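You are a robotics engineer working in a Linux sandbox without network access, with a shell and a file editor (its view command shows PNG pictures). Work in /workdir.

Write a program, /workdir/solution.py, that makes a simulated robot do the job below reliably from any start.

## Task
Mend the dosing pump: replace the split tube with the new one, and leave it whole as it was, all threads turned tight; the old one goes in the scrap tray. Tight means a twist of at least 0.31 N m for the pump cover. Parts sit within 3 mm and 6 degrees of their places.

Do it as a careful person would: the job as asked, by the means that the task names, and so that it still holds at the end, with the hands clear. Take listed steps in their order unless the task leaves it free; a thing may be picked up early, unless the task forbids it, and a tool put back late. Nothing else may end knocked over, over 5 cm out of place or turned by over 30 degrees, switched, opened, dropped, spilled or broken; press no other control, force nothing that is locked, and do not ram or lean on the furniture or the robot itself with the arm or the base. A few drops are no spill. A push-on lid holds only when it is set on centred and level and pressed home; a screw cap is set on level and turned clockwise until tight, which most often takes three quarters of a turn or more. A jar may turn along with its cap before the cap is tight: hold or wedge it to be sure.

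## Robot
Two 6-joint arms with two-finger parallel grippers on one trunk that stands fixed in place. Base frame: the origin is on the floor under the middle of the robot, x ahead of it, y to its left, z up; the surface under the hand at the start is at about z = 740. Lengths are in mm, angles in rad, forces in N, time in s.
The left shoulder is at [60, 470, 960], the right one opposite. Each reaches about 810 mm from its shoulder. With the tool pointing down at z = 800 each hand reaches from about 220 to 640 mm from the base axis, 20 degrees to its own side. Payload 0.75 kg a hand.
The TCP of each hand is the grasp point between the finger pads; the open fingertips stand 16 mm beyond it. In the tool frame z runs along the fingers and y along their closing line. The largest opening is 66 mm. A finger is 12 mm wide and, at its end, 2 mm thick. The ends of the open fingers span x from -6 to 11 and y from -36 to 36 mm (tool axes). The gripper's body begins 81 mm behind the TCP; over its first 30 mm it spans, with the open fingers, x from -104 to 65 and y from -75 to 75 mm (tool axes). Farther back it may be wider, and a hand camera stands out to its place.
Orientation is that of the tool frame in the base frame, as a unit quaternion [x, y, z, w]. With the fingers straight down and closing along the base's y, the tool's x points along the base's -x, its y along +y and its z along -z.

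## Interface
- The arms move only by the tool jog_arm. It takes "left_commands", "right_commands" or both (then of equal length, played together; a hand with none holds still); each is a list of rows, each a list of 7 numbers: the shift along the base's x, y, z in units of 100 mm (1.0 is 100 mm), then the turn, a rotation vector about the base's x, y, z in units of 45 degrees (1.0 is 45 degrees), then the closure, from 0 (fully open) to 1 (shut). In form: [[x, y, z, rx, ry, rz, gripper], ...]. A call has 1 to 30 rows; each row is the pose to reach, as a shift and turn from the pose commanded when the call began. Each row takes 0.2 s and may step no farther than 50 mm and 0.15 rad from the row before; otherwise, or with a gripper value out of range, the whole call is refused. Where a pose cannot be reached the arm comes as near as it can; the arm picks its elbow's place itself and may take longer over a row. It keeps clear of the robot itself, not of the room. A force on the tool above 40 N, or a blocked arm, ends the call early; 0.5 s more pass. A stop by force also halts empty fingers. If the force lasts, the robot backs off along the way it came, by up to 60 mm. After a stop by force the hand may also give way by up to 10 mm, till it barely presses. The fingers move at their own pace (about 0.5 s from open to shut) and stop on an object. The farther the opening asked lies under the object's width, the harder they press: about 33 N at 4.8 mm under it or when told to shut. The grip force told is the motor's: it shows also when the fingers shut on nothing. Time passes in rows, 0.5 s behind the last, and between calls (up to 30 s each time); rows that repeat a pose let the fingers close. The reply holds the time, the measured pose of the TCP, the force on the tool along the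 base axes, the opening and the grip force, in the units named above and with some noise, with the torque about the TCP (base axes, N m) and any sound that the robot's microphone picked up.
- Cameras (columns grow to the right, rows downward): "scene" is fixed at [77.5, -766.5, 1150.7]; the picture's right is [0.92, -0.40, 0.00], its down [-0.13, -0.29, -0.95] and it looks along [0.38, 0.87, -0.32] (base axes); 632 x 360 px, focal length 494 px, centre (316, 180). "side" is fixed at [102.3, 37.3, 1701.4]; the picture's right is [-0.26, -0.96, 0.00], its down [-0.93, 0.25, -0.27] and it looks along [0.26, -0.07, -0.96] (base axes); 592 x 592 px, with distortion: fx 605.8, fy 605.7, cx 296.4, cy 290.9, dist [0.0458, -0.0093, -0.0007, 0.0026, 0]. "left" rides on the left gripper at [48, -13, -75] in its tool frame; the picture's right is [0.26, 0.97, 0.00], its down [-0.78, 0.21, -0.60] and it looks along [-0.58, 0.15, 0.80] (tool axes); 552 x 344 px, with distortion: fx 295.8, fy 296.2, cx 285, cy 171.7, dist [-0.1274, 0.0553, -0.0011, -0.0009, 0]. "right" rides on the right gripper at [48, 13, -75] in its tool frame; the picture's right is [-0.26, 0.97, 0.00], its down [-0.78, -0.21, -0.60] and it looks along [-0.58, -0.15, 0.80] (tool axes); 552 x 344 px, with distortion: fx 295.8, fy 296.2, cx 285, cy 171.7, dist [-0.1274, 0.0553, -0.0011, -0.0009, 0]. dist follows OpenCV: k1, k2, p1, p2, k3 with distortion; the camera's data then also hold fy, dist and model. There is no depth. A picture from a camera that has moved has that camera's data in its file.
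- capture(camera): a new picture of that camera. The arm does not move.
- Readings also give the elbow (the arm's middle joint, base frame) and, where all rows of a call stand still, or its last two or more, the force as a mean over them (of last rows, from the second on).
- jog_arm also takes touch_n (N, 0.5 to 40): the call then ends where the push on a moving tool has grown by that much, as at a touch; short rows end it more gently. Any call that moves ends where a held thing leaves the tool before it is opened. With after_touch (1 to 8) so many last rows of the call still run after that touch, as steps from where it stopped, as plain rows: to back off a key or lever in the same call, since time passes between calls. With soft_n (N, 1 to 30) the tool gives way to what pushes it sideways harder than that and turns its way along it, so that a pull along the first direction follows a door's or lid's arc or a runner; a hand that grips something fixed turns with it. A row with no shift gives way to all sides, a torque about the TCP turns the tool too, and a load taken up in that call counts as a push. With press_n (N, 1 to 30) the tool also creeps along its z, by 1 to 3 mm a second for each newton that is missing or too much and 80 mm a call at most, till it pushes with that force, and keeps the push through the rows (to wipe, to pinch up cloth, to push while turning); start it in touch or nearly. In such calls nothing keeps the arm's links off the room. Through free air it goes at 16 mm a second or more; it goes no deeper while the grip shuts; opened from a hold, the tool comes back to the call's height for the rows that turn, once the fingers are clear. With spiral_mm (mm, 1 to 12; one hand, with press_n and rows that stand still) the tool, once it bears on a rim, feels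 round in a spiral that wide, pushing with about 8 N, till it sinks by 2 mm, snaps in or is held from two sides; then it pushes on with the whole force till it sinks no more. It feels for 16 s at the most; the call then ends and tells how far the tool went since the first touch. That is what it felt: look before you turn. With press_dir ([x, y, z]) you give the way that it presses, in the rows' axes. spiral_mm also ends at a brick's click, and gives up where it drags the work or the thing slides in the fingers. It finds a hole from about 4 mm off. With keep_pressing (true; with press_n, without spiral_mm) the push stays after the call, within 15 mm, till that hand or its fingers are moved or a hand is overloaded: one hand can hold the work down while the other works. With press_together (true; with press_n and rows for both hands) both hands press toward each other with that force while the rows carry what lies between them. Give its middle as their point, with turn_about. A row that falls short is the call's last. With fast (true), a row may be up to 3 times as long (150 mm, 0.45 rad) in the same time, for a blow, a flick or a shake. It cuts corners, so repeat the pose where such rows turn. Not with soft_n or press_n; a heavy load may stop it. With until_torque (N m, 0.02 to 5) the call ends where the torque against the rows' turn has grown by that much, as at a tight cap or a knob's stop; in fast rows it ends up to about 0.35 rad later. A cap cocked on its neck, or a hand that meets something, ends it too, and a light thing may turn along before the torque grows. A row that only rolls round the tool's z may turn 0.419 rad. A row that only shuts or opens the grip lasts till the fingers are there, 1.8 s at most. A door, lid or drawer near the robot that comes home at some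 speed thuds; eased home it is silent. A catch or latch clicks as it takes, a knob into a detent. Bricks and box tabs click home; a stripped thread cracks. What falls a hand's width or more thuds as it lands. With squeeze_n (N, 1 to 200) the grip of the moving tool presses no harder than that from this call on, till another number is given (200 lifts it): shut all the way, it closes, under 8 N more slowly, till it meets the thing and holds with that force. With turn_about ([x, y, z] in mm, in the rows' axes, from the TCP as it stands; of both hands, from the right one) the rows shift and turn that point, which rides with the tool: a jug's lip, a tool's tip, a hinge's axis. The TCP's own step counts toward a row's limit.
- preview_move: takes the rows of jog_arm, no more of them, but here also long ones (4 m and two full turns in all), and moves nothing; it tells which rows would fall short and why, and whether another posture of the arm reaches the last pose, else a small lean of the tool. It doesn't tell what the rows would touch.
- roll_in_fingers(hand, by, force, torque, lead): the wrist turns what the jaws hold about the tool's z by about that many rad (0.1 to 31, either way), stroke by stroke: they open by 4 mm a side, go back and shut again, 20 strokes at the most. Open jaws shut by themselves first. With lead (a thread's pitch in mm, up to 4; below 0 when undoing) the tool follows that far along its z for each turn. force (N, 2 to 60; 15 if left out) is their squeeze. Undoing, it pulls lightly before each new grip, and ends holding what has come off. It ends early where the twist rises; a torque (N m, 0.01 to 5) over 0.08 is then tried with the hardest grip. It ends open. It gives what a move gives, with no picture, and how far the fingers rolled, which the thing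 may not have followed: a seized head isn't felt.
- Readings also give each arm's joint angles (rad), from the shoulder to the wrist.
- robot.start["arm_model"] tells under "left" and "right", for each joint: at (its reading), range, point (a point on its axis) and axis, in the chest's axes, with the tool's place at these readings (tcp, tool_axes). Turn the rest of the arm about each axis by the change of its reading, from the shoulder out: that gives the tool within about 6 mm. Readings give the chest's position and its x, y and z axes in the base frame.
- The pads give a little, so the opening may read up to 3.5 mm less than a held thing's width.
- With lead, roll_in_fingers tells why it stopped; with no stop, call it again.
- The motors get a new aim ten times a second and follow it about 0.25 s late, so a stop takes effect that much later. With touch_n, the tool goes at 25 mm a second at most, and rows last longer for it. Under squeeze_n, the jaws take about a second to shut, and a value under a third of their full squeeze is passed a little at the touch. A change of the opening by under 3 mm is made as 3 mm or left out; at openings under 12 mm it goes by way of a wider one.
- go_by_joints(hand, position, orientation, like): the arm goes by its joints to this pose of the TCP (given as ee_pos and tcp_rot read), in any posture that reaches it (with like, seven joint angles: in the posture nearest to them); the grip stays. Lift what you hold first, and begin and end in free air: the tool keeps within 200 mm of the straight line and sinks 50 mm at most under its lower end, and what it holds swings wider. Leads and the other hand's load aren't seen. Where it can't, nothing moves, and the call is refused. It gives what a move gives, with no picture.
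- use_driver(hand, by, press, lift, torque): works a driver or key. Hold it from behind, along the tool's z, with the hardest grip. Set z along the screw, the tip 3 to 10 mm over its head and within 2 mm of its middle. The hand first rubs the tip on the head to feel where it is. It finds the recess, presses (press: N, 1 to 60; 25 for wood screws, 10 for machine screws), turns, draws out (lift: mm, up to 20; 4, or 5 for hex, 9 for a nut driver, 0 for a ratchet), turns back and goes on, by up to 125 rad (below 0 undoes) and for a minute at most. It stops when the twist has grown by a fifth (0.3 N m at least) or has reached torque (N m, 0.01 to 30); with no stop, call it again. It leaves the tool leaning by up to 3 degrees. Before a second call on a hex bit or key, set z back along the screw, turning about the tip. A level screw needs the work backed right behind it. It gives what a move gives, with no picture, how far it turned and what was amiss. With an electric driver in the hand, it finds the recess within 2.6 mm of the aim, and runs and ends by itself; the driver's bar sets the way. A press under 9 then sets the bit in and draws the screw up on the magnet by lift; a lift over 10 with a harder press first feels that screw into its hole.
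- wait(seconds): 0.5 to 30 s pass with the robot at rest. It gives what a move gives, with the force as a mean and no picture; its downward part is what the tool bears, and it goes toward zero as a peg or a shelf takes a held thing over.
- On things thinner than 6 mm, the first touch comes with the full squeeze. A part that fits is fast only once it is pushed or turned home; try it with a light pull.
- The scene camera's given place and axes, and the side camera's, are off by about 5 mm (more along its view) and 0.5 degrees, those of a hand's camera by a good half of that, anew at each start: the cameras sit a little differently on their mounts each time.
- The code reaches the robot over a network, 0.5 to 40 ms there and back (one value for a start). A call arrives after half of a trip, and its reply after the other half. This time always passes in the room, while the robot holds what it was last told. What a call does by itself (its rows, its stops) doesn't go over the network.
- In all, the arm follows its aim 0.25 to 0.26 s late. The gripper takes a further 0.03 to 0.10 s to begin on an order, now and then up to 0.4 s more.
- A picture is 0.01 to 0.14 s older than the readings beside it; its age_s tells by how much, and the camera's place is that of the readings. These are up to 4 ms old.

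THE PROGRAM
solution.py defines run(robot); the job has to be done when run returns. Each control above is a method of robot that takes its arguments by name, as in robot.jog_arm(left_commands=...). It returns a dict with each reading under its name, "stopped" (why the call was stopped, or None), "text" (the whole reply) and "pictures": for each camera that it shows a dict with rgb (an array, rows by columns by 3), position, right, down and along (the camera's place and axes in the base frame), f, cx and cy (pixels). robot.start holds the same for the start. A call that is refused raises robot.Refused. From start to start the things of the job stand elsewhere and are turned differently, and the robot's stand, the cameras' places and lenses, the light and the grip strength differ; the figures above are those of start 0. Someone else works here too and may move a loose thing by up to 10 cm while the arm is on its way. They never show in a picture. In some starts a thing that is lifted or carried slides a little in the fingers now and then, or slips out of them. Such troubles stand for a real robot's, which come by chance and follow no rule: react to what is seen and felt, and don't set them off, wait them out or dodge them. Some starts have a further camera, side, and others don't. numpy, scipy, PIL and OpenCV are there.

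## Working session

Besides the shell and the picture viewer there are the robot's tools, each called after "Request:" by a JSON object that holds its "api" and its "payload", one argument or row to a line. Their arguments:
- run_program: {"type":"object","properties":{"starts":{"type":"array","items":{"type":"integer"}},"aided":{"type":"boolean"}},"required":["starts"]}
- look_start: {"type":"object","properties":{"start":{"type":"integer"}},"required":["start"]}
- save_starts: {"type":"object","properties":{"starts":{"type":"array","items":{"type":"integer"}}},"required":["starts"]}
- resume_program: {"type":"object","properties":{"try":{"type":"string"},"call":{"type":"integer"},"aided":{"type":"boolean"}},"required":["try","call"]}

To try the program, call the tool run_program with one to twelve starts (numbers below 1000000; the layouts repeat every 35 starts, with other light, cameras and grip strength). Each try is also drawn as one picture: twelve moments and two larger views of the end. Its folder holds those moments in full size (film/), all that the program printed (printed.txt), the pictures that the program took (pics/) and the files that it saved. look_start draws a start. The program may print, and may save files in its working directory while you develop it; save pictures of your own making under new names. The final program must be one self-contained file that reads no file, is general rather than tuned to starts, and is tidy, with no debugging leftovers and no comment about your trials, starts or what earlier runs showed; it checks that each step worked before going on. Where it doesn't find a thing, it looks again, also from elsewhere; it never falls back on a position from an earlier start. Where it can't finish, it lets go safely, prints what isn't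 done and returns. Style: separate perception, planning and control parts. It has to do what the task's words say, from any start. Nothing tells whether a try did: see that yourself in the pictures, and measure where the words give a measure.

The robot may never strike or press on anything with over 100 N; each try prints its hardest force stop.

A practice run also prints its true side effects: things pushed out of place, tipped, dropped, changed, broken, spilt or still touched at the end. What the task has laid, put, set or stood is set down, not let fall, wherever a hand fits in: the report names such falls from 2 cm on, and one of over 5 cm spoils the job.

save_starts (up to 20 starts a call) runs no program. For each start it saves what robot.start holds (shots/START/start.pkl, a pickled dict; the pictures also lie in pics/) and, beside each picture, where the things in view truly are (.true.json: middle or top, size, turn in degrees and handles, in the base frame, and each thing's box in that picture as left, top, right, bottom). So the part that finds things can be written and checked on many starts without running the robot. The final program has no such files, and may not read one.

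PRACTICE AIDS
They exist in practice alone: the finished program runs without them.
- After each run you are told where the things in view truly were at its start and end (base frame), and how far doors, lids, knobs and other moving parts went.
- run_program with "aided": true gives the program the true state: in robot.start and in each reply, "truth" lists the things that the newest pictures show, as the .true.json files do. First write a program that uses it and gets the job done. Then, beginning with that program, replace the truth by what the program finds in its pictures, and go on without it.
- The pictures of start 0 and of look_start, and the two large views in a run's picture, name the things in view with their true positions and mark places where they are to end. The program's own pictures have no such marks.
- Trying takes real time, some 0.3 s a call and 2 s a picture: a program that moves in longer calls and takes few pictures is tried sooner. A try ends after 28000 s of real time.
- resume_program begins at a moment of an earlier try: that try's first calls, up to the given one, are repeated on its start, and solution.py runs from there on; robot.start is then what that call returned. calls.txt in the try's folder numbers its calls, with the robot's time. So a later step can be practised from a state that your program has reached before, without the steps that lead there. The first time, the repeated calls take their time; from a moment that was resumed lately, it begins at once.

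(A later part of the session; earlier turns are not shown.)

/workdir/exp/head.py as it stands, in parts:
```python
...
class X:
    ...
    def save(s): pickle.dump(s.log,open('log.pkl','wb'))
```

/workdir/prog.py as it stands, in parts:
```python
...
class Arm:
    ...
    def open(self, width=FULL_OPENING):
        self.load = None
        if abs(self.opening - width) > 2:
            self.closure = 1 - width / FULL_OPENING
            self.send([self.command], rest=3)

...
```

```bash
cd /workdir && sed -n 420,830p solution.py
```

```text
def render(bodies, xy):
    """Depth and material seen along rays; bodies are (shape, pose in the camera's frame)."""
    rays = np.c_[xy, np.ones(len(xy))]
    depth, material = np.full(len(rays), np.inf), np.full(len(rays), WHITE)
    for shape, m in bodies:
        back = inverse(m)
        reach, stuff = shape.cast(back[:3, 3], rays @ back[:3, :3].T)
        nearer = reach < depth
        depth[nearer], material[nearer] = reach[nearer], stuff[nearer]
    return depth, material


def silhouette(picture, shape, m):
    """Points every few pixels round each solid of a shape, with outward normals and materials."""
    sight = unit(inverse(m)[:3, 3] - shape.edge_ends.mean(1))
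    front = np.einsum("efk,ek->ef", shape.edge_normals, sight) > shape.gloss
    ends = apply(m, shape.edge_ends)
    rim = (front[:, 0] != front[:, 1]) & (ends[..., 2] > 8).all(1)
    a, b, solid = ends[rim, 0], ends[rim, 1], shape.edge_solid[rim]
    along = flat(b) - flat(a)
    size = length(along) * picture.focal[0] + 1e-9
    marks = np.arange(1.5, size.sum(), 3.0)
    edge = np.searchsorted(np.cumsum(size), marks)
    t = 1 - (np.cumsum(size)[edge] - marks) / size[edge]
    a, b, solid = a[edge], b[edge], solid[edge]
    t = t * a[:, 2] / (t * a[:, 2] + (1 - t) * b[:, 2])
    points = a + t[:, None] * (b - a)
    normals = unit(along[edge, ::-1] * (1, -1))
    normals *= np.sign(((flat(points) - flat(apply(m, shape.centres[solid]))) * normals).sum(1))[:, None]
    shown = picture.contains(flat(points))
    return points[shown], normals[shown], shape.materials[solid[shown]]


def visible_outline(picture, bodies, others):
    """The part of the bodies' outline that is in view and has another material beside it."""
    points, normals, inner = map(np.concatenate, zip(*(silhouette(picture, *body) for body in bodies)))
    beside = np.vstack([flat(points) + normals * step / picture.focal[0] for step in (-3, -0.3, 1, 3)])
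    depth, material = (values.reshape(4, -1) for values in render(bodies + others, beside))
    keep = (material[1] == inner) & (depth[1] > points[:, 2] - 6)
    keep &= (material[2] != inner) & (depth[2] > points[:, 2] - 4) & (material[3] == material[2])
    keep &= (inner == FINGER) | ((material[0] != FINGER) & (material[2] != FINGER))
    return Outline(points[keep], normals[keep], inner[keep], material[2, keep])


def find_edges(picture, outline, reach):
    """How far outside each point of an outline the picture has a fitting edge (px), and how clearly."""
    steps = np.arange(-reach - 1.5, reach + 1.6, 0.5)
    across = flat(outline.points)[:, None] + steps[:, None] * outline.normals[:, None] / picture.focal[0]
    along = outline.normals[:, None, ::-1] * (1, -1) / picture.focal[0]
    profile = sum(picture.sample(picture.shades, across + k * along) for k in (-1, 0, 1)) / 3
    change = (profile[:, :-4] + profile[:, 1:-3] - profile[:, 3:-1] - profile[:, 4:]) / 2
    level = (profile[:, :-4, 0] + profile[:, 4:, 0]) / 2 + 0.15
    tint = TINTS[outline.inner] - TINTS[outline.outer]
    contrast = length(tint)[:, None]
    colour = np.einsum("ijk,ik->ij", change[..., 1:], tint / np.maximum(contrast, 0.18) ** 2)
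    light = change[..., 0] * np.sign(SHADES[outline.inner, :1] - SHADES[outline.outer, :1])
    strength = (colour + np.maximum(light, -0.6 * light) * np.where(contrast > 0.1, 0.5, 1)) / level
    own = TINTS[outline.inner][:, None]
    alike = np.exp(-0.5 * (length(tints(profile) - own) / (0.15 + 0.4 * length(own))) ** 2)
    beyond = np.pad(alike[:, 7:], ((0, 0), (0, 3)), mode="edge")
    strength *= alike[:, :-4] * (1 - 0.8 * beyond * (np.minimum(length(own), 1.5 * contrast) > 0.5))
    steps = steps[3:-3]
    before, here, after = strength[:, :-2], strength[:, 1:-1], strength[:, 2:]
    peaks = np.where((here >= before) & (here > after), here, 0)
    best = np.arange(len(peaks)), (peaks * np.exp(-0.5 * (steps / (0.9 * reach)) ** 2)).argmax(1)
    bend = np.minimum(before[best] - 2 * here[best] + after[best], -1e-6)
    offsets = steps[best[1]] + 0.25 * np.clip((before[best] - after[best]) / bend, -2, 2)
    return offsets, np.clip((peaks[best] - 0.04) / 0.2, 0, 1)


def fit_outline(picture, group, guess, others, search, frame=None, blur=0.6):
    """Moves a group of (shape, offset) from a guessed pose till its outline lies on the picture's edges.

    All poses are in the camera's frame; the search's spread counts along and about the given frame.
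    blur is how far a true edge may lie off the outline (px).
    """
    frame = guess if frame is None else frame
    prior = np.diag(1 / np.square(search.spread))
    shift, m = np.zeros(6), guess
    for reach in search.reaches:
        outline = visible_outline(picture, [(shape, m @ offset) for shape, offset in group], others)
        if len(outline.points) < 15:
            return Fit(m, 0, 0.0, 0.0)
        offsets, clarity = find_edges(picture, outline, reach)
        slope = np.c_[outline.normals, -(outline.normals * flat(outline.points)).sum(1)]
        slope *= picture.focal[0] / outline.points[:, 2:]
        lever = np.cross(outline.points - apply(frame, shift[:3]), slope)
        jacobian = np.c_[slope @ frame[:3, :3], lever @ frame[:3, :3]]
        step = np.zeros(6)
        for scale in np.geomspace(reach, max(blur, reach / 5), 8):
            weights = clarity / (1 + ((offsets - jacobian @ step) / scale) ** 2) ** 2 * (1.25 / reach) ** 2
            step = np.linalg.solve(jacobian.T * weights @ jacobian + prior,
                                   jacobian.T * weights @ offsets - prior @ shift)
        shift += step
        m = frame @ pose(shift[:3], turn(shift[3:])) @ inverse(frame) @ guess
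    matched = (np.abs(offsets - jacobian @ step) < blur + 0.6) & (clarity > 0.2)
    inside = flat(outline.points) + (jacobian @ step - 2.5)[:, None] * outline.normals / picture.focal[0]
    colour = likeness(picture.sample(picture.shades, inside[None])[0], outline.inner)
    return Fit(m, len(matched), matched.mean(), colour.mean())


def table_grid(height):
    return np.dstack([TABLE_GRID, np.full(TABLE_GRID.shape[:2], height)])


def top_view(group):
    """A group's surface from above, as layers of (material, height, mask that sets it against its surround)."""
    steps = np.arange(-40, 41) * CELL
    above = pose((0, 0, 1e4), np.diag([1.0, -1.0, -1.0]))
    rays = np.stack(np.meshgrid(steps, -steps), -1).reshape(-1, 2) / 1e4
    depth, material = (values.reshape(81, 81) for values in render([(s, above @ m) for s, m in group], rays))
    layers = []
    for stuff, storey in product(set(material.flat) - {WHITE}, range(6)):
        cells = (material == stuff) & (np.round((1e4 - depth) / 14) == storey)
        beside = (cv2.dilate(np.uint8(cells), np.ones((7, 7))) > 0) & (material != stuff)
        if cells.sum() > 25:
            layers.append((stuff, 1e4 - np.median(depth[cells]), cells / cells.sum() - beside / max(beside.sum(), 1)))
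    return layers


def match_colours(picture, group, height):
    """The few upright poses at a height where the picture has most nearly the colours of a group."""
    shades = cv2.GaussianBlur(picture.shades, (0, 0), 1.0)
    scores = np.zeros(YAWS.shape + TABLE_GRID.shape[:2], np.float32)
    for material, above, mask in top_view(group):
        plan = picture.read(likeness(shades, material), table_grid(height + above))
        for score, yaw in zip(scores, YAWS):
            turned = cv2.warpAffine(mask, cv2.getRotationMatrix2D((40, 40), -np.degrees(yaw), 1), mask.shape)
            score += cv2.filter2D(plan, -1, turned, borderType=cv2.BORDER_CONSTANT)
    peaks = np.argwhere((scores == maximum_filter(scores, (5, 15, 15), mode="wrap")) & (scores > 0.6 * scores.max()))
    peaks = sorted(peaks, key=lambda peak: -scores[tuple(peak)])[:6]
    return [upright((*TABLE_GRID[row, column], height), YAWS[yaw]) for yaw, row, column in peaks]


def bare_table(picture):
    """The cells of the table's grid in which the picture shows neither edges nor colour."""
    shades = cv2.GaussianBlur(picture.shades, (0, 0), 1.2)
    slope = np.hypot(*np.gradient(np.log(shades[..., 0] + 0.15)))
    coloured = length(tints(shades)) > 0.15
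    busy = binary_propagation(coloured | (slope > 0.07), mask=coloured | (slope > 0.028))
    return picture.read(cv2.erode(np.uint8(~busy), np.ones((3, 3))), table_grid(TABLE_Z + 3)) > 0.9


def calibrate_mount(data, nominal, opening):
    """The hand camera's pose in the tool's frame, from how it sees the fingers."""
    picture, tool = Picture(data), inverse(nominal)
    blades = placed_fingers(BLADES, np.eye(4), opening)
    for reaches in ((30, 24, 18, 12), (8, 5, 3, 3)):
        search = Search(reaches, (4, 4, 4, 0.006, 0.006, 0.006))
        fit = fit_outline(picture, blades, tool, placed_fingers(KNUCKLES, tool, opening), search)
        tool = fit.pose
    return inverse(tool) if fit.share > 0.4 else nominal


def turned_to_pins(picture, rotor, others):
    """The rotor's pose turned about its axis so that its two pins lie on the pale spots of the disc."""
    angles = np.radians(np.arange(-90, 270, 3))
    circle = apply(rotor, np.c_[18 * np.cos(angles), 18 * np.sin(angles), np.full(len(angles), 18.3)])
    shown = picture.contains(flat(circle))
    shown &= render([(ROTOR.shape, rotor)] + others, flat(circle))[0] > circle[:, 2] - 2
    shades = picture.sample(picture.shades, flat(circle)[None])[0]
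    yellow = np.where(shown, tints(shades)[:, 0], 0)
    pale = np.where(shown, np.minimum(np.roll(yellow, 5), np.roll(yellow, -5)) - yellow, 0).clip(0)
    score = (pale + np.roll(pale, 1) + np.roll(pale, -1)).reshape(2, -1).sum(0)
    return rotor @ lifted(0, angles[score.argmax()]) if score.max() > 0.25 else rotor


class Scene:
    """Where the parts were last seen. The mounted ones sit in the pump and move with it."""

    def __init__(self):
        self.poses = {}
        self.mounted = [OLD_TUBE, ROTOR, COVER]

    def group(self, part):
        """The parts that move with a part, with their poses in its frame."""
        members = [part] + (self.mounted if part is PUMP else [])
        return {member: inverse(self.poses[part]) @ self.poses[member] if part in self.poses else np.eye(4)
                for member in members}

    def put(self, part, m):
        self.poses.update({member: rigid(m @ offset) for member, offset in self.group(part).items()})

    def unmount(self, *parts):
        self.mounted = [part for part in self.mounted if part not in parts]

    def in_pump(self, part):
        return inverse(self.poses[PUMP]) @ self.poses[part]

    def is_on_pump(self, part, within=10):
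        x, y, z = self.in_pump(part)[:3, 3]
        return np.hypot(x, y) < within and abs(z) < 25

    def has_stayed(self, part, before):
        return length(apply(before, part.middle) - apply(self.poses[part], part.middle)) < 25

    def is_inside_pump(self, part, m):
        middle = apply(inverse(self.poses.get(PUMP, np.eye(4))) @ m, [part.middle])
        return part is not PUMP and PUMP.shape.clearance(middle) < -10

    def is_scrapped(self, part):
        points = apply(inverse(self.poses[SCRAP_TRAY]) @ self.poses[part], part.shape.points)
        return (np.abs(points) < SCRAP_TRAY.shape.points.max(0) + (3, 3, 20)).all()

    def top_of(self, part):
        return apply(self.poses[part], part.shape.points)[:, 2].max()

    def fit(self, picture, part, guess, search, frame=None):
        view, group = inverse(picture.camera), self.group(part)
        others = picture.fingers + [(other.shape, view @ m) for other, m in self.poses.items() if other not in group]
        if part is PUMP and COVER in group:
            others.append((COVER.shape, view @ guess @ group.pop(COVER)))
        bodies = [(member.shape, offset) for member, offset in group.items()]
        frame = view @ (guess if frame is None else frame)
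        fit = fit_outline(picture, bodies, view @ guess, others, search, frame, part.blur)
        if part is COVER and fit.share < 0.85:
            matt = fit_outline(picture, [(MATT_WING, np.eye(4))], view @ guess, others, search, frame, part.blur)
            fit = matt if matt.share > fit.share else fit
        if part is ROTOR:
            fit = fit_outline(picture, bodies, turned_to_pins(picture, fit.pose, others), others, NEAR)
        return fit._replace(pose=picture.camera @ fit.pose)

    def accept(self, part, fits, share=None):
        """Takes the first fit that shows the part, or a later one that is clearly better.

        Shadows falsify colours, so a better outline makes up for a wrong colour.
        """
        share = share or part.proof
        fits = [fit for fit in fits if fit.edges >= 30 and fit.share > share + 0.15 * (fit.colour < 0.12)]

        def merit(fit):
            shown = min(1, 2 * fit.edges / max(other.edges for other in fits))
            return shown * (fit.share + 0.3 * fit.colour) + 0.08 * (fit is fits[0]) - 0.15 * tilt_of(fit.pose)

        if fits:
            m = max(fits, key=merit).pose
            self.put(part, facing(m, self.poses.get(part, m)) if part.twofold else m)
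        return bool(fits)

    def fits_near(self, picture, part, guess):
        if part in (PUMP, SCRAP_TRAY, PACK):
            return [self.fit(picture, part, guess, WIDE)]
        level = pivoted(guess, -lean_and_yaw(guess)[0], apply(guess, part.middle))
        return [self.fit(picture, part, level, LEVEL), self.fit(picture, part, guess, ASKEW)]

    def fits_anywhere(self, picture, part):
        group = [(member.shape, offset) for member, offset in self.group(part).items()]
        heights = [TRAY_Z - part.foot]
        if part in self.poses and self.poses[part][2, 3] > heights[0] + 30:
            heights.append(PUMP_Z + 5)
        guesses = [guess for height in heights for guess in match_colours(picture, group, height)]
        fits = [fit for guess in guesses if picture.shows(part, guess) for fit in self.fits_near(picture, part, guess)]
        return [fit for fit in fits
                if fit.share > part.proof + 0.07 and fit.colour > 0.12 and not self.is_inside_pump(part, fit.pose)]

    def find(self, picture, part):
        """Seeks a part where it was last seen, and in the whole picture unless it plainly is there."""
        fits = self.fits_near(picture, part, self.poses[part]) if part in self.poses else []
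        if not any(fit.share > part.proof + 0.27 and fit.edges > 50 and fit.colour > 0.25 for fit in fits):
            fits += self.fits_anywhere(picture, part)
        return self.accept(part, fits) or part is ROTOR and self.find_tipped(picture, part)

    def find_tipped(self, picture, part):
        """Seeks a round part that has fallen and come to rest on its rim."""
        places = match_colours(picture, [(part.shape, np.eye(4))], TRAY_Z - part.foot)[:3]
        guesses = [pivoted(m, tip, apply(m, part.middle)) for m in places if picture.shows(part, m) for tip in TIPS]
        fits = [self.fit(picture, part, guess, ASKEW) for guess in guesses]
        resting = [fit for fit in fits if abs(apply(fit.pose, part.shape.points)[:, 2].min() - TRAY_Z) < 15]
        return self.accept(part, resting, share=0.8)

    def find_cover_on_pump(self, picture, wound):
        """Seeks the cover level on its thread; one that is hardly wound on may lie in another pose on the pump."""
        height = THREAD_START * np.clip(1 - wound / THREAD_TURN, 0, 1)
        guess = self.poses[PUMP] @ lifted(height, yaw_of(self.in_pump(COVER)))
        return (self.accept(COVER, [self.fit(picture, COVER, guess, CENTRED)], share=0.6 if wound > 0.6 else 0.85)
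                or self.find(picture, COVER) and self.is_on_pump(COVER))

    def refine(self, picture, part):
        """Measures a part that was just seen from about the same place."""
        fits = [self.fit(picture, part, self.poses[part], STEADY if part is COVER else NEAR)]
        if fits[0].share < 0.6:
            fits += self.fits_near(picture, part, self.poses[part])
        return self.accept(part, fits, share=0.45)

    def refine_pump(self, picture):
        """Measures the pump under a held part, which hides much of it."""
        fits = [self.fit(picture, PUMP, self.poses[PUMP], STEADY)]
        if fits[0].share < PUMP.proof:
            fits.append(self.fit(picture, PUMP, self.poses[PUMP], NUDGED))
        return self.accept(PUMP, fits, share=0.24)

    def refine_held(self, picture, part, tool):
        """Measures a part in the fingers. The narrow wing shows only large tilts of the cover."""
        searches = (HELD_FAST, HELD) if part is COVER else (HELD,)
        return self.accept(part, [self.fit(picture, part, self.poses[part], search, tool) for search in searches])

    def hangs_on_rotor(self, picture, tube):
        """Whether the tube is seen under the raised rotor rather than down in the pump."""
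        up = self.fit(picture, tube, facing(self.poses[ROTOR], self.poses[PUMP]), HUNG)
        down = self.fit(picture, tube, self.poses[PUMP] @ lifted(2), HUNG)
        return up.share * up.colour > down.share * down.colour

    def room(self, picture):
        """How far each cell of the table's grid lies from all that is seen or known to be there."""
        bare = np.uint8(bare_table(picture))
        for part, m in self.poses.items():
            cells = (apply(m, part.bulk)[:, :2] - TABLE_GRID[0, 0]) / CELL
            cv2.fillConvexPoly(bare, cv2.convexHull(np.int32(cells.round())), 0)
        return cv2.distanceTransform(np.pad(bare, 1), cv2.DIST_L2, 5)[1:-1, 1:-1] * CELL


# =============================================================================
# Planning
# =============================================================================

WRIST = 199.7           # from the TCP back to the middle of the wrist
SPAN_LIMIT = 600.0      # from the shoulder to the wrist, with the elbow still bent
ROLL_LIMIT = 2.95

Choice = namedtuple("Choice", "arm hold half_turn")


def wrist_of(tool):
    return tool[:3, 3] - WRIST * tool[:3, 2]


def straight_path(start, goal, turns=0, step=30, angle=0.12):
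    """Poses that lead the wrist along a straight line; the tool turns the short way plus some full turns."""
    (lean, yaw), (last_lean, last_yaw) = (lean_and_yaw(m @ pose(rotation=TOOL_DOWN)) for m in (start, goal))
    way, tipping = wrist_of(goal) - wrist_of(start), length(last_lean - lean)
    turning = wrap(last_yaw - yaw) + 2 * np.pi * turns
    count = int(max((length(way) + WRIST * tipping) / step, (tipping + abs(turning)) / angle)) + 1
    poses = []
    for t in np.linspace(0, 1, count + 1)[1:]:
        tool = aim((0, 0, 0), yaw + t * turning, lean + t * (last_lean - lean))
        poses.append(moved(tool, wrist_of(start) + t * way - wrist_of(tool)))
    return poses


class Kinematics:
    """The joints of one arm."""

    def __init__(self, start, side):
        model = start["arm_model"][side]
        self.used = [index for index, axis in enumerate(model["axis"]) if np.any(axis)]
        self.zero, self.ranges = np.array(model["at"])[self.used], np.array(model["range"])[self.used]
        self.points = np.array(model["point"])[self.used] + start["chest position"]
        self.axes = unit(np.array(model["axis"])[self.used])
        self.tool = pose(np.add(model["tcp"], start["chest position"]),
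                         Rotation.from_matrix(np.transpose(model["tool_axes"])).as_matrix())
        self.shoulder = self.points[1]
        self.outward = np.sign(self.shoulder[1])

    def chain(self, joints):
        """The tool's pose, and each joint's axis with a point on it."""
        m, axes, points = np.eye(4), [], []
        for point, axis, rotation in zip(self.points, self.axes, turn(self.axes * (joints - self.zero)[:, None])):
            axes.append(m[:3, :3] @ axis)
            points.append(apply(m, point))
            m = m @ pose(point - rotation @ point, rotation)
        return m @ self.tool, np.array(axes), np.array(points)

    def forward(self, joints):
        return self.chain(joints)[0]

    def refine(self, goal, joints):
        """The joint angles for a pose near that of the given ones."""
        for _ in range(40):
            tool, axes, points = self.chain(joints)
            error = np.r_[goal[:3, 3] - tool[:3, 3], WRIST * rotvec(goal @ inverse(tool))]
            jacobian = np.c_[np.cross(axes, tool[:3, 3] - points), WRIST * axes].T
            step = np.linalg.solve(jacobian.T @ jacobian + 2 * np.eye(6), jacobian.T @ error)
            joints = joints + step / max(1, np.abs(step).max() / 0.3)
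            joints[2] = max(joints[2], 0.24)
            if np.abs(step).max() < 5e-5:
                break
        return joints

    def follow(self, goal, joints):
        """The joint angles that the short way to a pose would end in if the roll joint had no stop."""
        for waypoint in straight_path(self.forward(joints), goal, step=200, angle=0.8):
            joints = self.refine(waypoint, joints)
        return joints

    def solve(self, goal, joints):
        joints = self.follow(goal, joints)
        return np.r_[joints[:5], wrap(joints[5])]

    def path(self, start, goal, joints):
        """A straight path from a pose with these joint angles; it turns the way that avoids the roll joint's stop."""
        return straight_path(start, goal, round(self.roll_of(self.follow(goal, joints)) / (2 * np.pi)))

    def sag(self, joints):
        """How far the arm's weight bends each joint away from its command."""
        tool, _, points = self.chain(joints)
        outward = unit((wrist_of(tool) - self.shoulder) * (1, 1, 0))
        to_tool, to_wrist = (tool[:3, 3] - points) @ outward, (wrist_of(tool) - points) @ outward
        return -1e-3 * ((0, 0.03, 0.018, 0, 0, 0) * to_wrist + (0, 0.01, 0.01, 0, 0.03, 0) * to_tool
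                        + (0, 0, 0, 0, 2, 0))

    def roll_of(self, joints):
        """The last joint's angle, counted clockwise from above."""
        return joints[5] * np.sign(self.axes[5] @ self.tool[:3, 2])

    def span(self, tool):
        return length(wrist_of(tool) - self.shoulder)

    def within_reach(self, tool):
        """The pose, leaning outward by as little as lets the arm reach it."""
        axis = unit(np.cross(tool[:3, 3] - self.shoulder, (0, 0, 1)))
```

```bash
cd /workdir && sed -n 830,1196p solution.py
```

```text
        axis = unit(np.cross(tool[:3, 3] - self.shoulder, (0, 0, 1)))
        for _ in range(200):
            if self.span(tool) <= SPAN_LIMIT:
                break
            tool = pivoted(tool, 0.004 * axis, tool[:3, 3])
        return tool

    def allows(self, tool):
        tool = self.within_reach(tool)
        joints = self.solve(tool, self.zero)
        margin = np.minimum(joints - self.ranges[:, 0], self.ranges[:, 1] - joints)
        return margin.min() > 0.2 and length(self.forward(joints)[:3, 3] - tool[:3, 3]) < 1


def hand_clearance(scene, part, tool):
    """How near the opened hand comes to the table and to everything but the part."""
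    points = apply(tool, hand_points(part.opening))
    return min([points[:, 2].min() - TABLE_Z] + [
        other.shape.clearance(apply(inverse(m), points))
        for other, m in scene.poses.items() if other is not part and other not in scene.mounted])


def awkwardness(arm, scene, part, tool):
    """A cost for an arm that is stretched or folded, and for a hand that has no room."""
    span = arm.kinematics.span(moved(tool, (0, 0, 30)))
    crowding = max(2 - hand_clearance(scene, part, tool), 0)
    return (max(span - 550, 310 - span, 0) / 30) ** 2 + span / 2000 + 2 * crowding


def headroom(scene, load, points):
    """How far points could sink and still pass safely over the table and the parts under them."""
    room = points[:, 2].min() - (TABLE_Z + 40)
    for part, m in scene.poses.items():
        over = (np.abs(apply(inverse(m), points) - part.middle) < part.size / 2 + 25)[:, :2].all(1)
        if part is not load and over.any():
            room = min(room, points[over, 2].min() - (scene.top_of(part) + 18))
    return room


def plan_transit(arm, scene, goal):
    """The corners of an empty hand's way to a goal: up, over everything known, and down."""
    safe = max(map(scene.top_of, scene.poses), default=TABLE_Z) + 36
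    return [at_height(m, safe) for m in (arm.pose, goal) if m[2, 3] < safe - 5] + [goal]


def plan_carry(arm, scene, goal):
    """The corners of a held part's way to a goal. It keeps low, so that the part cannot fall far."""
    points = np.vstack([hand_points(arm.load.width), apply(arm.load_pose, arm.load.bulk)])
    steps = [arm.pose] + arm.kinematics.path(arm.pose, goal, arm.joints)
    lowest = [step[2, 3] - headroom(scene, arm.load, apply(step, points)) for step in steps]
    legs = np.maximum(lowest[:-1], lowest[1:]).clip(min(arm.pose[2, 3], goal[2, 3]))
    legs = np.minimum(np.maximum.accumulate(legs), np.maximum.accumulate(legs[::-1])[::-1])
    corners = []
    for _, stretch in groupby(range(len(legs)), key=lambda leg: (legs.max() - legs[leg]) // 25):
        stretch = list(stretch)
        corners += [at_height(steps[end], legs[stretch].max()) for end in (stretch[0], stretch[-1] + 1)]
    return corners + [goal]


def plan_hold(arms, scene, part, target=None, former=None):
    """The arm, and the tool's pose in the part's frame, that take a part where it is and bring it to a target.

    The tool may lean about its closing line to gain reach or room, best with the camera on the upper side.
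    A twofold part may be taken for its half turn. A former choice stands unless another is clearly better.
    """
    halves = (0, np.pi) if part.twofold and target is not None and not scene.is_on_pump(part) else (0,)
    options = []
    for arm, half, yaw, lean in product(arms, halves, part.grips, np.radians(np.arange(-25, 50, 5))):
        hold = aim(part.handle, yaw) @ pose(rotation=turn((0, lean, 0)))
        tools = [scene.poses[part] @ lifted(0, half) @ hold] + ([] if target is None else [target @ hold])
        if max(map(arm.kinematics.span, tools)) < SPAN_LIMIT + 15:
            cost = (lean / (0.35 if lean > 0 else 0.18)) ** 2 + sum(awkwardness(arm, scene, part, m) for m in tools)
            cost += half / 2
            cost -= former is not None and arm is former.arm and not half and np.allclose(hold, former.hold)
            options.append((cost, tools, Choice(arm, hold, half)))
    for _, tools, choice in sorted(options, key=lambda option: option[0]):
        if all(map(choice.arm.kinematics.allows, tools)):
            return choice
    raise Setback(f"no hand can move the {part.name}")


def plan_spot(arm, scene, room, radius, spare=0.0):
    """A free place on the near part of the table for a round thing, if possible leaving room for a spare radius."""
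    span = length(table_grid(TABLE_Z + 40 + WRIST) - arm.kinematics.shoulder)
    ahead = TABLE_GRID[..., 0] - scene.poses[SCRAP_TRAY][0, 3]
    allowed = (span > 250) & (span < 550) & (ahead > -112) & (ahead < 15) & (room > 15)
    places, room = TABLE_GRID[allowed][::3], room[allowed][::3]
    if not (room > radius - 6).any():
        return None
    left_over = np.minimum(room, length(places[:, None] - places) - radius).max(1) - spare
    margin = np.minimum(np.minimum(room - radius, np.maximum(left_over, 0)), 25)
    return places[np.argmax(margin - 0.03 * length(places - scene.poses[PUMP][:2, 3]) - 0.03 * ahead[allowed][::3])]


def plan_parking(arm, scene, part, place):
    """A held part's pose at a place, such that the hand keeps toward the robot and the pump and turns little."""
    options, grip = [], yaw_of(inverse(arm.load_pose) @ pose(rotation=TOOL_DOWN))
    for yaw in np.radians((0, 90, 180, 270)):
        target = upright((*place, TABLE_Z - part.foot), yaw - grip)
        tool = arm.tool_for(target)
        extent = (apply(tool, GRIPPER_BODY)[:, :2] * (1, arm.kinematics.outward)).max(0).sum()
        twirl = abs(arm.kinematics.roll_of(arm.kinematics.solve(tool, arm.joints)) - arm.rolled)
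        cost = awkwardness(arm, scene, part, tool) + extent / 30 + twirl / 3 + 50 * (not arm.kinematics.allows(tool))
        options.append((cost, target))
    return min(options, key=lambda option: option[0])[1]


def plan_way_in(part, hold):
    """The poses in the pump's frame that lead a part into its place; it is lined up at the first.

    The tube's block has little room between its guides. It goes in with one end low, slides
    against the guide on that side, and only then comes level. The cover's thread is a little
    short of a full turn, so it is set on slightly ahead.
    """
    if part is ROTOR:
        return [lifted(23), lifted(12), lifted(-4)]
    if part is COVER:
        return [lifted(10, -0.12), lifted(0, -0.12)]
    high = np.sign(hold[0, 0])
    tipped = pivoted(lifted(0, 0.03 * high), (0, -0.12 * high, 0), part.handle * (1, 1, 0))
    return [moved(tipped, (0, 0, 14)), moved(tipped, (0, 0, 5.5)), moved(tipped, (-6 * high, 0, 5.5)),
            pose((-4 * high, 0, -1)), lifted(-2)]


def plan_twists(rolled):
    """Turns to either side and back that stay clear of the roll joint's stop."""
    return np.sign(rolled) * np.array([0.55, max(-0.3, min(abs(rolled) - ROLL_LIMIT, 0)), 0])


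def plan_wing_grip(arm, cover, direction):
    """The tool's pose on the cover's wing that leaves the wrist the longest turn (1: to undo)."""
    tools = [arm.kinematics.within_reach(cover @ aim(COVER.handle, yaw)) for yaw in COVER.grips]
    rolls = [arm.kinematics.roll_of(arm.kinematics.solve(tool, arm.kinematics.zero)) for tool in tools]
    return tools[np.argmax([direction * roll if abs(roll) < ROLL_LIMIT else -np.inf for roll in rolls])]


def plan_undo_stroke(wound, stroke):
    """How far to undo the cover in one grip, given how far it is wound on and how far the wrist goes.

    A loose cover that is let go catches its thread again and then jams if turned further back.
    So the last stroke leads from well inside the thread to beyond its end.
    """
    if wound < 0.2:
        return 0.0
    return wound + 0.6 if stroke > wound + 0.6 else min(stroke, wound - 1.2)


def plan_views(arms, near):
    """Arms and tool poses that look down on the table, those with the best view of a point first."""
    spots = [np.array(spot) for spot in product((230, 330, 430), range(-480, 481, 120))]
    spots.sort(key=lambda spot: length((spot + (90, 0) - near[:2]) * (1.5, 1)))
    views = []
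    for x, y in spots:
        arm = min(arms, key=lambda arm: arm.kinematics.span(aim((x, y, 1000))))
        if 250 < arm.kinematics.span(aim((x, y, 1000))) - 60:
            views.append((arm, arm.kinematics.within_reach(aim((x, y, 1000)))))
    return views


# =============================================================================
# Control
# =============================================================================

# How far a joint's command can lead the joint before its friction gives way.
PLAY = np.array([3.5, 12.5, 7.5, 1.5, 1.5, 5.0]) / 1000
STIFFNESS = 1.7         # N for each mm that the command lies below the hand
FRICTION = 8.0          # N: an upward force beyond this is more than the joints' friction
ROWS_PER_CALL = 26


class Link:
    """The robot and its latest readings."""

    def __init__(self, robot):
        self.robot, self.readings = robot, dict(robot.start)

    def call(self, name, **arguments):
        try:
            reply = getattr(self.robot, name)(**arguments)
        except self.robot.Refused as refusal:
            raise Setback(f"the robot refused a call ({refusal})") from refusal
        self.readings.update(reply)
        return reply


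class Arm:
    """One arm with its gripper and camera.

    The joints sag and stick, so moves are planned on the joints' commands with both allowed for.
    """

    def __init__(self, link, side):
        self.link, self.side = link, side
        self.kinematics = Kinematics(link.readings, side)
        self.reading_errors = np.zeros(6)
        self.closure = 0.0
        self.load = self.load_pose = None
        self.assume_command(np.zeros(6))
        data = link.readings["pictures"][side]
        axes = Rotation.from_matrix(np.transpose([data["right"], data["down"], data["along"]]))
        nominal = inverse(self.pose) @ pose(data["position"], axes.as_matrix())
        self.mount = calibrate_mount(data, nominal, self.opening)

    # ---- readings

    def reading(self, name):
        return self.link.readings[f"{self.side}_{name}"]

    @property
    def joints(self):
        return np.array(self.reading("joint angles"))[self.kinematics.used]

    @property
    def opening(self):
        return self.reading("width")

    @property
    def pose(self):
        read = pose(self.reading("ee_pos"), Rotation.from_quat(self.reading("tcp_rot")).as_matrix())
        forward = self.kinematics.forward
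        return forward(self.joints + self.reading_errors) @ inverse(forward(self.joints)) @ read

    @property
    def rolled(self):
        return self.kinematics.roll_of(self.joints)

    @property
    def push(self):
        """The force with which the hand bears down, friction included."""
        return self.reading("ft_force")[2]

    @property
    def twist(self):
        """The torque against a clockwise roll, friction included."""
        return -self.pose[:3, 2] @ self.reading("moment")

    def look(self):
        data = self.link.call("capture", camera=self.side)["pictures"][self.side]
        tool = inverse(self.mount)
        fingers = placed_fingers(BLADES, tool, self.opening) + placed_fingers(KNUCKLES, tool, self.opening)
        return Picture(data, self.pose @ self.mount, fingers)

    def level(self, seen, height):
        """Corrects the joints' readings by a thing that stands level at a known height.

        Returns what that does to the poses seen from here.
        """
        before = self.pose
        _, axes, points = self.kinematics.chain(self.joints + self.reading_errors)
        jacobian = np.c_[axes[:, :2], np.cross(axes, seen[:3, 3] - points)[:, 2]].T
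        error = np.r_[-lean_and_yaw(seen)[0][:2], height - seen[2, 3]] + jacobian @ self.reading_errors
        gain = np.square((0, 0.01, 0.01, 0.03, 0.03, 0))[:, None] * jacobian.T
        noise = np.diag(np.square((0.002, 0.002, 1.5)))
        self.reading_errors = gain @ np.linalg.solve(jacobian @ gain + noise, error)
        return self.pose @ inverse(before)

    # ---- commands

    def assume_command(self, slack):
        """Reckons the commanded pose from the readings and from how far the command leads each joint."""
        self.slack = slack
        self.command = self.kinematics.forward(self.joints + self.kinematics.sag(self.joints) + slack)

    def commanded_joints(self):
        return self.kinematics.refine(self.command, self.joints)

    def strain(self):
        return self.commanded_joints() - self.joints - self.kinematics.sag(self.joints)

    def send(self, commands, rest=1, **options):
        """Plays commanded poses, the last one some rows longer; returns why it stopped early, if it did."""
        commands = commands + commands[-1:] * rest
        for first in range(0, len(commands), ROWS_PER_CALL):
            batch, strain = commands[first:first + ROWS_PER_CALL], self.strain()
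            rows = [np.r_[(m[:3, 3] - self.command[:3, 3]) / 100, rotvec(m @ inverse(self.command)) / (np.pi / 4),
                          self.closure].tolist() for m in batch]
            stopped = self.link.call("jog_arm", **{f"{self.side}_commands": rows}, **options)["stopped"]
            if stopped:
                self.assume_command(np.zeros(6))
            else:
                self.command = batch[-1]
                self.slack = np.clip(self.slack + self.strain() - strain, -PLAY, PLAY)
            if self.load and self.opening < self.load.width / 2:
                lost, self.load = self.load, None
                raise Slip(lost, self.pose @ self.load_pose)
            if stopped:
                return stopped
        return None

    def go(self, goal, **options):
        """One move to a pose, which ends within a few millimetres of it."""
        kinematics, joints = self.kinematics, self.joints
        actual = joints + self.reading_errors
        change = kinematics.solve(goal @ inverse(self.pose) @ kinematics.forward(actual), actual) - actual
        taut = self.commanded_joints() + np.where(np.abs(change) > 0.0009, np.sign(change) * PLAY - self.slack, 0)
        start = kinematics.forward(taut)
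        end = kinematics.forward(taut + change + kinematics.sag(joints + change) - kinematics.sag(joints))
        return self.send([start] + kinematics.path(start, end, taut), **options)

    def travel(self, goal):
        """A move through free air."""
        if length(goal[:3, 3] - self.pose[:3, 3]) + 80 * length(rotvec(goal @ inverse(self.pose))) < 5:
            return
        stopped = self.go(self.kinematics.within_reach(goal))
        self.assume_command(self.slack)
        if stopped:
            raise Setback(f"the {self.side} arm was {stopped}")
        if self.load and self.push < -1.7 * FRICTION:
            raise Setback(f"the {self.load.name} is held fast")

    def rise(self, height):
        self.travel(moved(self.pose, (0, 0, height)))

    def settle(self, goal, tolerance, tries=5):
        """Repeats the move till the readings agree with the goal, or the hand bears on something."""
        goal = self.kinematics.within_reach(goal)
        for _ in range(tries):
            shift, angle = goal[:3, 3] - self.pose[:3, 3], rotvec(goal @ inverse(self.pose))
            if max(length(shift[:2]), abs(shift[2]) / 2, 80 * length(angle)) < tolerance:
                return
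            if self.go(goal):
                raise Setback(f"the {self.side} hand met something")
            if self.push > 1.5 * FRICTION:
                return self.relax()

    def press(self, force):
        """Bears down with about a force."""
        for _ in range(4):
            if self.push > force - 3 or self.send([moved(self.command, (0, 0, (self.push - force) / STIFFNESS))]):
                return

    def relax(self):
        """Stops pressing on whatever the hand bears on."""
        for _ in range(3):
            if self.push > FRICTION / 2:
                self.send([moved(self.command, (0, 0, self.push / STIFFNESS))])

    def wiggle(self, centre):
        """Rocks and twists the tool about a point, which frees a held thing that binds."""
        self.send([pivoted(self.command, (0.05 * np.cos(t), 0.05 * np.sin(t), 0.07 * np.sin(1.5 * t)), centre)
                   for t in np.linspace(0, 4 * np.pi, 19)] + [self.command])

    def lower(self, height):
        """Goes straight down till it bears on something, which is expected with the TCP at a height.

        The joints' friction can feel like a touch, so an early one counts only if the hand is held up.
        """
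        for _ in range(6):
            before = self.pose[2, 3]
            self.go(moved(self.pose, (0, 0, -7)))
            if self.pose[2, 3] > before - 2.5:
                self.relax()
                break
            depths = np.arange(5, max(self.pose[2, 3] - height + 30, 10), 5)
            self.send([moved(self.command, (0, 0, -depth)) for depth in depths], touch_n=6)
            if self.pose[2, 3] < height + 7:
                break

    def roll(self, angle, pitch=0.0, step=0.14, **options):
        """Turns the tool about its own axis, counter-clockwise from above, along a thread of that pitch."""
        angles = np.linspace(0, angle, int(abs(angle) / step) + 2)[1:]
        return self.send([self.command @ lifted(-pitch * a / (2 * np.pi), -a) for a in angles], **options)

    def open(self, width=FULL_OPENING):
        self.load = None
        if abs(self.opening - width) > 2:
            self.closure = 1 - width / FULL_OPENING
```

```bash
cd /workdir && sed -n 170,215p runs/073_start230/calls.txt | tr '\n' ';'; python3 -c "
from PIL import Image, ImageDraw
import glob
ns=[199,206,208,210,218,222,228,231,247,252,256,260]
W,H=552,344
im=Image.new('RGB',(W*3,H*4))
for i,n in enumerate(ns):
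    p=Image.open(f'runs/073_start230/pics/{n:03d}_right.png').convert('RGB').resize((W,H))
    ImageDraw.Draw(p).text((5,5),str(n),fill=(255,0,255))
    im.paste(p,((i%3)*W,(i//3)*H))
im.save('/tmp/m230.png')
"
```

```text
170 251.8 s jog_arm;171 253.0 s jog_arm;172 254.3 s jog_arm;173 255.5 s jog_arm;174 256.4 s jog_arm;175 256.4 s capture;176 257.6 s jog_arm;177 257.6 s capture;178 258.9 s jog_arm;179 258.9 s capture;180 260.2 s jog_arm;181 261.2 s jog_arm;182 262.7 s jog_arm;183 264.1 s jog_arm;184 265.6 s jog_arm;185 266.9 s jog_arm;186 267.0 s capture;187 269.0 s jog_arm;188 270.6 s jog_arm;189 271.8 s jog_arm;190 271.8 s capture;191 273.6 s jog_arm;192 279.4 s jog_arm;193 280.3 s jog_arm;194 282.2 s jog_arm;195 282.3 s capture;196 283.9 s jog_arm;197 285.3 s jog_arm;198 285.3 s capture;199 286.5 s jog_arm;200 287.6 s jog_arm;201 288.8 s jog_arm;202 289.9 s jog_arm;203 291.1 s jog_arm;204 292.8 s jog_arm;205 294.4 s jog_arm;206 297.5 s jog_arm;207 299.1 s jog_arm;208 300.4 s jog_arm;209 302.4 s jog_arm;210 303.9 s jog_arm;211 308.3 s jog_arm;212 309.4 s jog_arm;213 309.5 s capture;214 311.2 s jog_arm;215 315.5 s jog_arm;
```

View /tmp/m230.png

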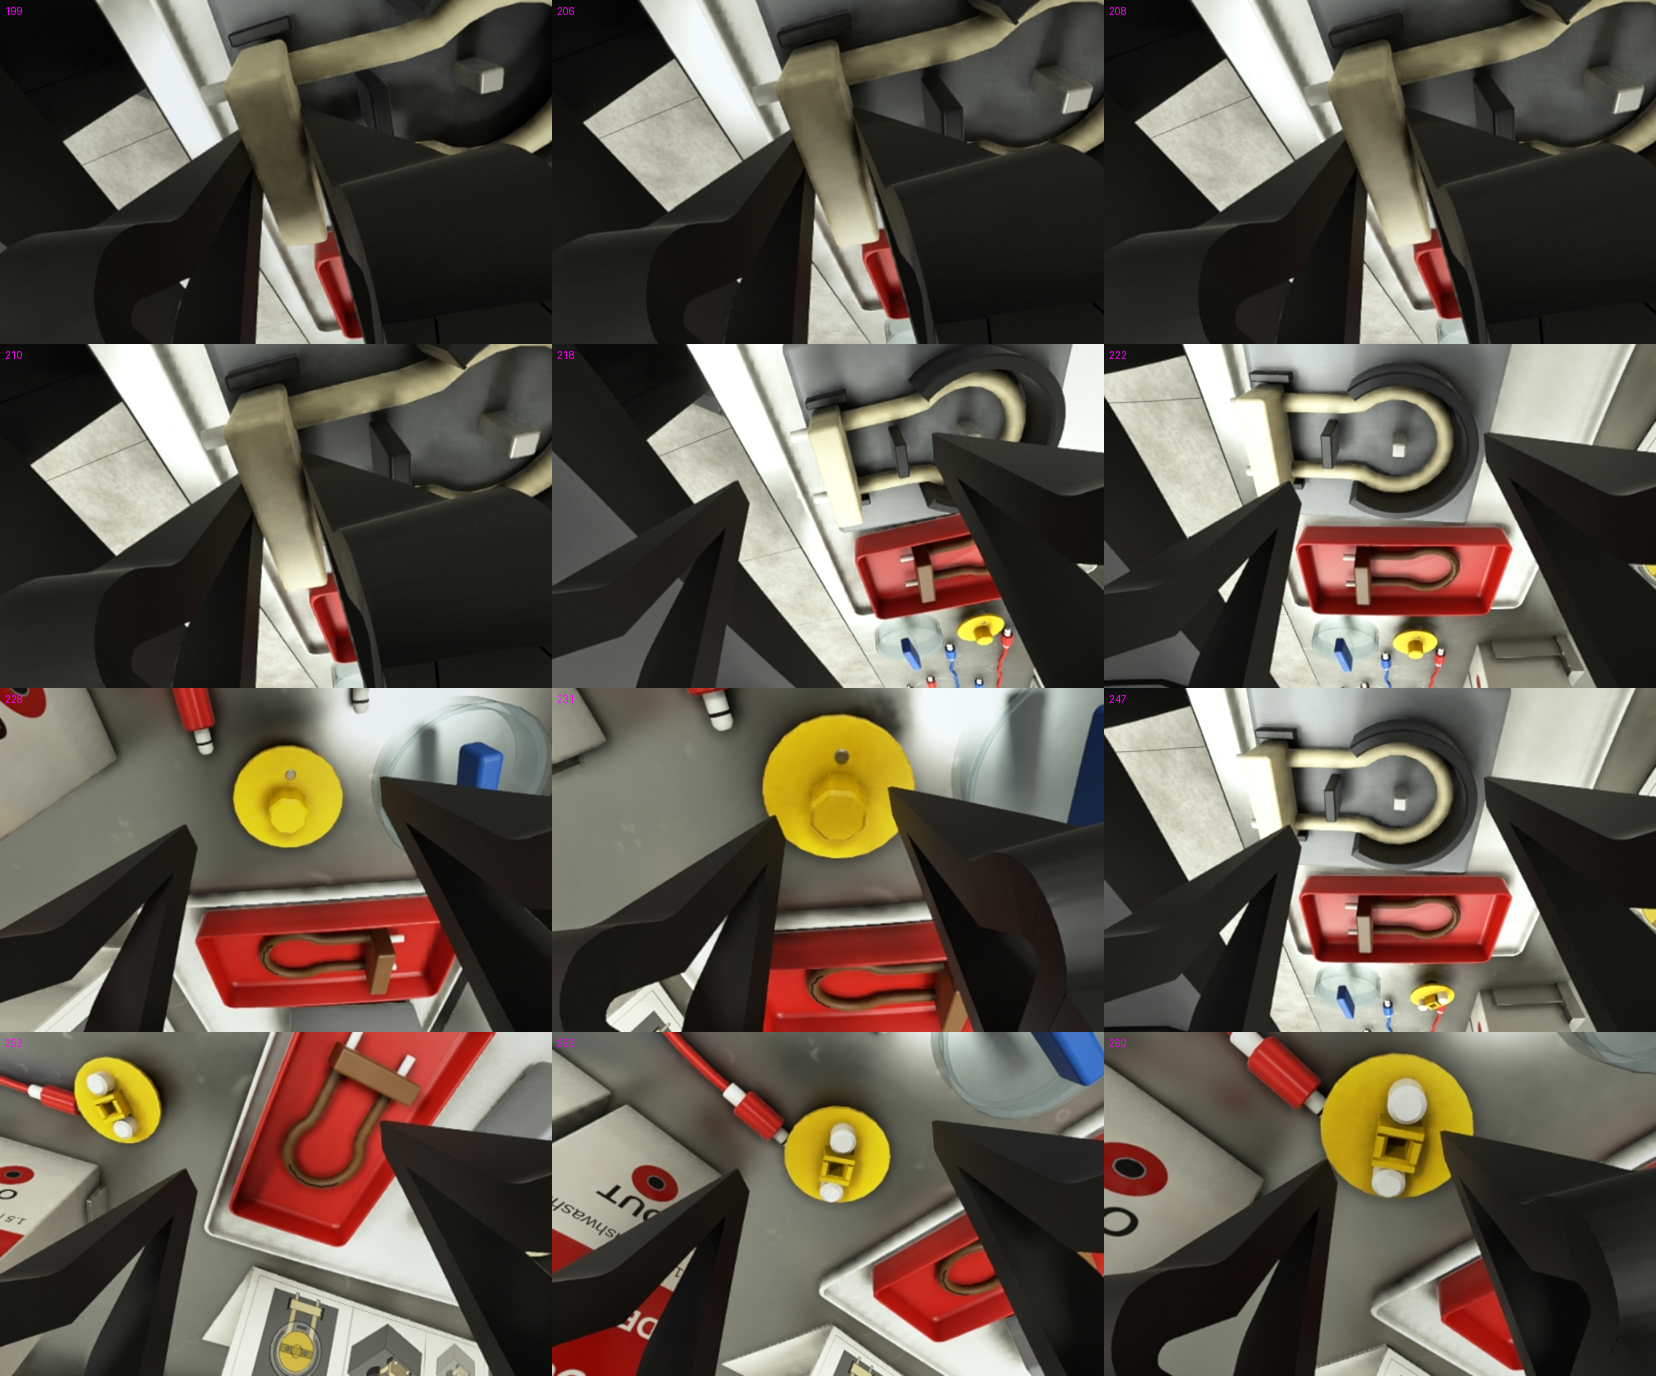

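```bash
cd /workdir && cat build.sh; ls -t exp | head -8; ls src; ls *.py; echo; for f in $(ls -t exp/*.py | head -3); do echo "=== $f"; cat $f; done; cat ed.py
```

```text
#!/bin/bash
# ./build.sh final | dev | truth
cd /workdir; cat src/[0-9]_*.py > prog.py
case $1 in
 final) cp prog.py solution.py;;
 dev) ( cat prog.py; echo "TRUTH_FIND=False"; cat dev.py $2 ) > solution.py;;
 truth) ( cat prog.py; echo "TRUTH_FIND=True"; cat dev.py $2 ) > solution.py;;
esac
python3 -m py_compile solution.py && python3 -c "import solution"
x8.py
x7.py
x6.py
x5.py
x4.py
w3.py
p3.py
p2.py
0_geometry.py
1_models.py
2_perception.py
3_planning.py
4_control.py
5_job.py
a1.py
a2.py
a3.py
a4.py
a5.py
a6.py
ba.py
ba2.py
ba3.py
ba4.py
cov.py
cov2.py
cov3.py
cov4.py
cs.py
ctl.py
cv1.py
cv2_.py
cv3_.py
dbg.py
dev.py
ds.py
e1.py
ed.py
ev.py
f1.py
f2.py
f3.py
f4.py
f5.py
f6.py
final_v1.py
final_v2.py
final_v3.py
final_v4.py
final_v5.py
final_v6.py
fing.py
fr.py
fr2.py
fz.py
kin.py
lay.py
mm.py
models.py
mont.py
mv.py
pf.py
pm.py
prog.py
reach.py
rect.py
solution.py
st.py
summ.py
t1.py
t2.py
t3.py
t4.py
tools.py
tq.py
tri.py
tri2.py
un.py
vis.py
vis_old.py
zoom.py

=== exp/x8.py
exec(open('/workdir/exp/res.py').read())
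@guarded
def run(robot):
    class Fake: pass
    f=Fake(); f.start=pickle.load(open('/workdir/shots/199/start.pkl','rb'))
    j=JOB[0]=Job(f); link=j.arms[0].link; link.robot=robot; link.readings.update(robot.start)
    for a in j.arms:
        a.assume_command(np.zeros(6)); a.closure=1-a.opening/66
    j.arm=j.arms[0]; sc=j.scene; sc.mounted=[]
    sc.poses={PUMP:upright((409,77,807),np.radians(-97)),OLD_TUBE:upright((409,77,809),np.radians(-100)),COVER:upright((303,383,721),np.radians(91)),
              SCRAP_TRAY:upright((410,-72,745),np.radians(-91)),NEW_TUBE:upright((422,256,745),np.radians(62)),ROTOR:upright((405,195,830),np.radians(-97))}
    for name,step in [("rotor out",j.remove_rotor),("scrap",j.scrap_old_tube),("new tube",lambda:j.install(NEW_TUBE)),("rotor",j.fit_rotor),("cover",j.close_cover)]:
        if not j.attempt(step): builtins.print('Not done',name); break
        builtins.print('Done',name)
    j.rest(j.arm)
=== exp/x7.py
T211=476.8
exec(open('/workdir/exp/res.py').read())
def boot(robot,start,side,pump,mounted):
    class Fake: pass
    f=Fake(); f.start=pickle.load(open(f'/workdir/shots/{start}/start.pkl','rb'))
    j=JOB[0]=Job(f); link=j.arms[0].link; link.robot=robot; link.readings.update(robot.start)
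    for a in j.arms:
        a.assume_command(np.zeros(6)); a.closure=1-a.opening/66
        if a.side==side: j.arm=a
    j.scene.mounted=mounted
    for p in [PUMP]+mounted: j.scene.poses[p]=pump
    return j
def tyaw(): return (np.degrees(yaw_of(inverse(true_pose(PUMP,TRUTH))@true_pose(ROTOR,TRUTH)))+90)%180-90
def back(j,hold):
    j.arm.open(); j.arm.travel(j.scene.poses[ROTOR]@hold@LOOKOUT); o=j.offset_in_pump(ROTOR); return np.degrees(yaw_of(o))
def square(j,hold,**opt):
    arm,scene=j.arm,j.scene
    arm.open(ROTOR.opening)
    arm.settle(scene.poses[PUMP]@hold@HOVER,2.0,tries=3)
    p=j.look(); scene.refine(p,PUMP); scene.refine(p,ROTOR)
    target=scene.poses[PUMP]@pose(scene.in_pump(ROTOR)[:3,3])
    arm.settle(target@hold@BRINK,2.0,tries=1); arm.settle(target@hold,0.7,tries=4)
    arm.closure=1.0; arm.send([arm.command],rest=6 if opt else 4,**opt)
    arm.load,arm.load_pose=ROTOR,inverse(hold)
    j.look(); held=tyaw()
    j.release()
    if opt: arm.send([arm.command],squeeze_n=200)
    return held
@guarded
def run(robot):
    t=robot.start['time_s']
    start=211 if abs(t-T211)<0.3 else 209
    pump=upright((443,-32,807),np.radians(-96)) if start==211 else upright((423,-27,807),np.radians(-87))
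    j=boot(robot,start,'right',pump,[NEW_TUBE,ROTOR]); a=j.arm; sc=j.scene
    sc.find(j.look(),PUMP)
    hold=j.choose_hold(ROTOR,sc.poses[PUMP],[a]); j.view_pump(hold@LOOKOUT); sc.unmount(ROTOR)
    builtins.print(start,saytool(hold))
    for k in range(24):
        v='BCD'[k%3]
        j.grasp(ROTOR,hold); a.roll(0.1*(-1)**(k//3)); j.release(); back(j,hold); y0=tyaw()
        if v=='B':
            j.grasp(ROTOR,hold); j.centre_in_place(ROTOR); a.relax(); j.look(); held=tyaw(); j.release()
        elif v=='C': held=square(j,hold)
        else: held=square(j,hold,squeeze_n=8)
        seen=back(j,hold)
        builtins.print(v,'from %.0f held %.0f end %.0f seen %.1f'%(y0,held,tyaw(),seen))
=== exp/x6.py
exec(open('/workdir/exp/res.py').read())
@guarded
def run(robot):
    class Fake: pass
    f=Fake(); f.start=pickle.load(open('/workdir/shots/168/start.pkl','rb'))
    j=JOB[0]=Job(f); link=j.arms[0].link; link.robot=robot; link.readings.update(robot.start); N[0]=318
    for a in j.arms: a.assume_command(np.zeros(6)); a.closure=1-a.opening/66
    a=j.arm=min(j.arms,key=lambda a:a.opening)
    print('at resume',a.side,'rolled',a.rolled,'twist',a.twist,'joints',a.joints,robot.start.get('stopped'))
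    a.open(40); a.rise(70); a.open(); a.look()
    print({k:v['centre'] for k,v in TRUTH.items() if 'pump' in k or 'tube' in k}, TRUTH['pump cover'])
    for p in (PUMP,NEW_TUBE,ROTOR,COVER): j.scene.poses[p]=true_pose(p,TRUTH)
    j.scene.mounted=[NEW_TUBE,ROTOR,COVER]
    j.view_cover(-1)
    a.roll(-0.1,rest=2); fr=a.twist
    room=j.grip_wing(-1); r0=a.rolled
    st=j.turn_cover(-room,step=0.08,until_torque=0.3)
    print('friction',fr,'room',np.degrees(room),'turned on by',np.degrees(a.rolled-r0),st)
    print('tight',j.pull_tight(np.clip(fr,0.05,0.3)),np.degrees(a.rolled-r0))
    a.relax(); j.release()
    builtins.print('\n'.join(l[:260] for l in OUT if not l.startswith('   ')))
class F:
    def __init__(s,n):
        import glob; s.p=glob.glob(f'/workdir/src/{n}_*.py')[0] if isinstance(n,int) else n; s.s=open(s.p).read()
    def r(s,a,b):
        assert s.s.count(a)==1,(s.s.count(a),a); s.s=s.s.replace(a,b); return s
    def between(s,a,b,new):
        i=s.s.index(a); j=s.s.index(b,i) if b else len(s.s); s.s=s.s[:i]+new+s.s[j:]; return s
    def __enter__(s): return s
    def __exit__(s,e,*a):
        if e is None: open(s.p,'w').write(s.s)
```

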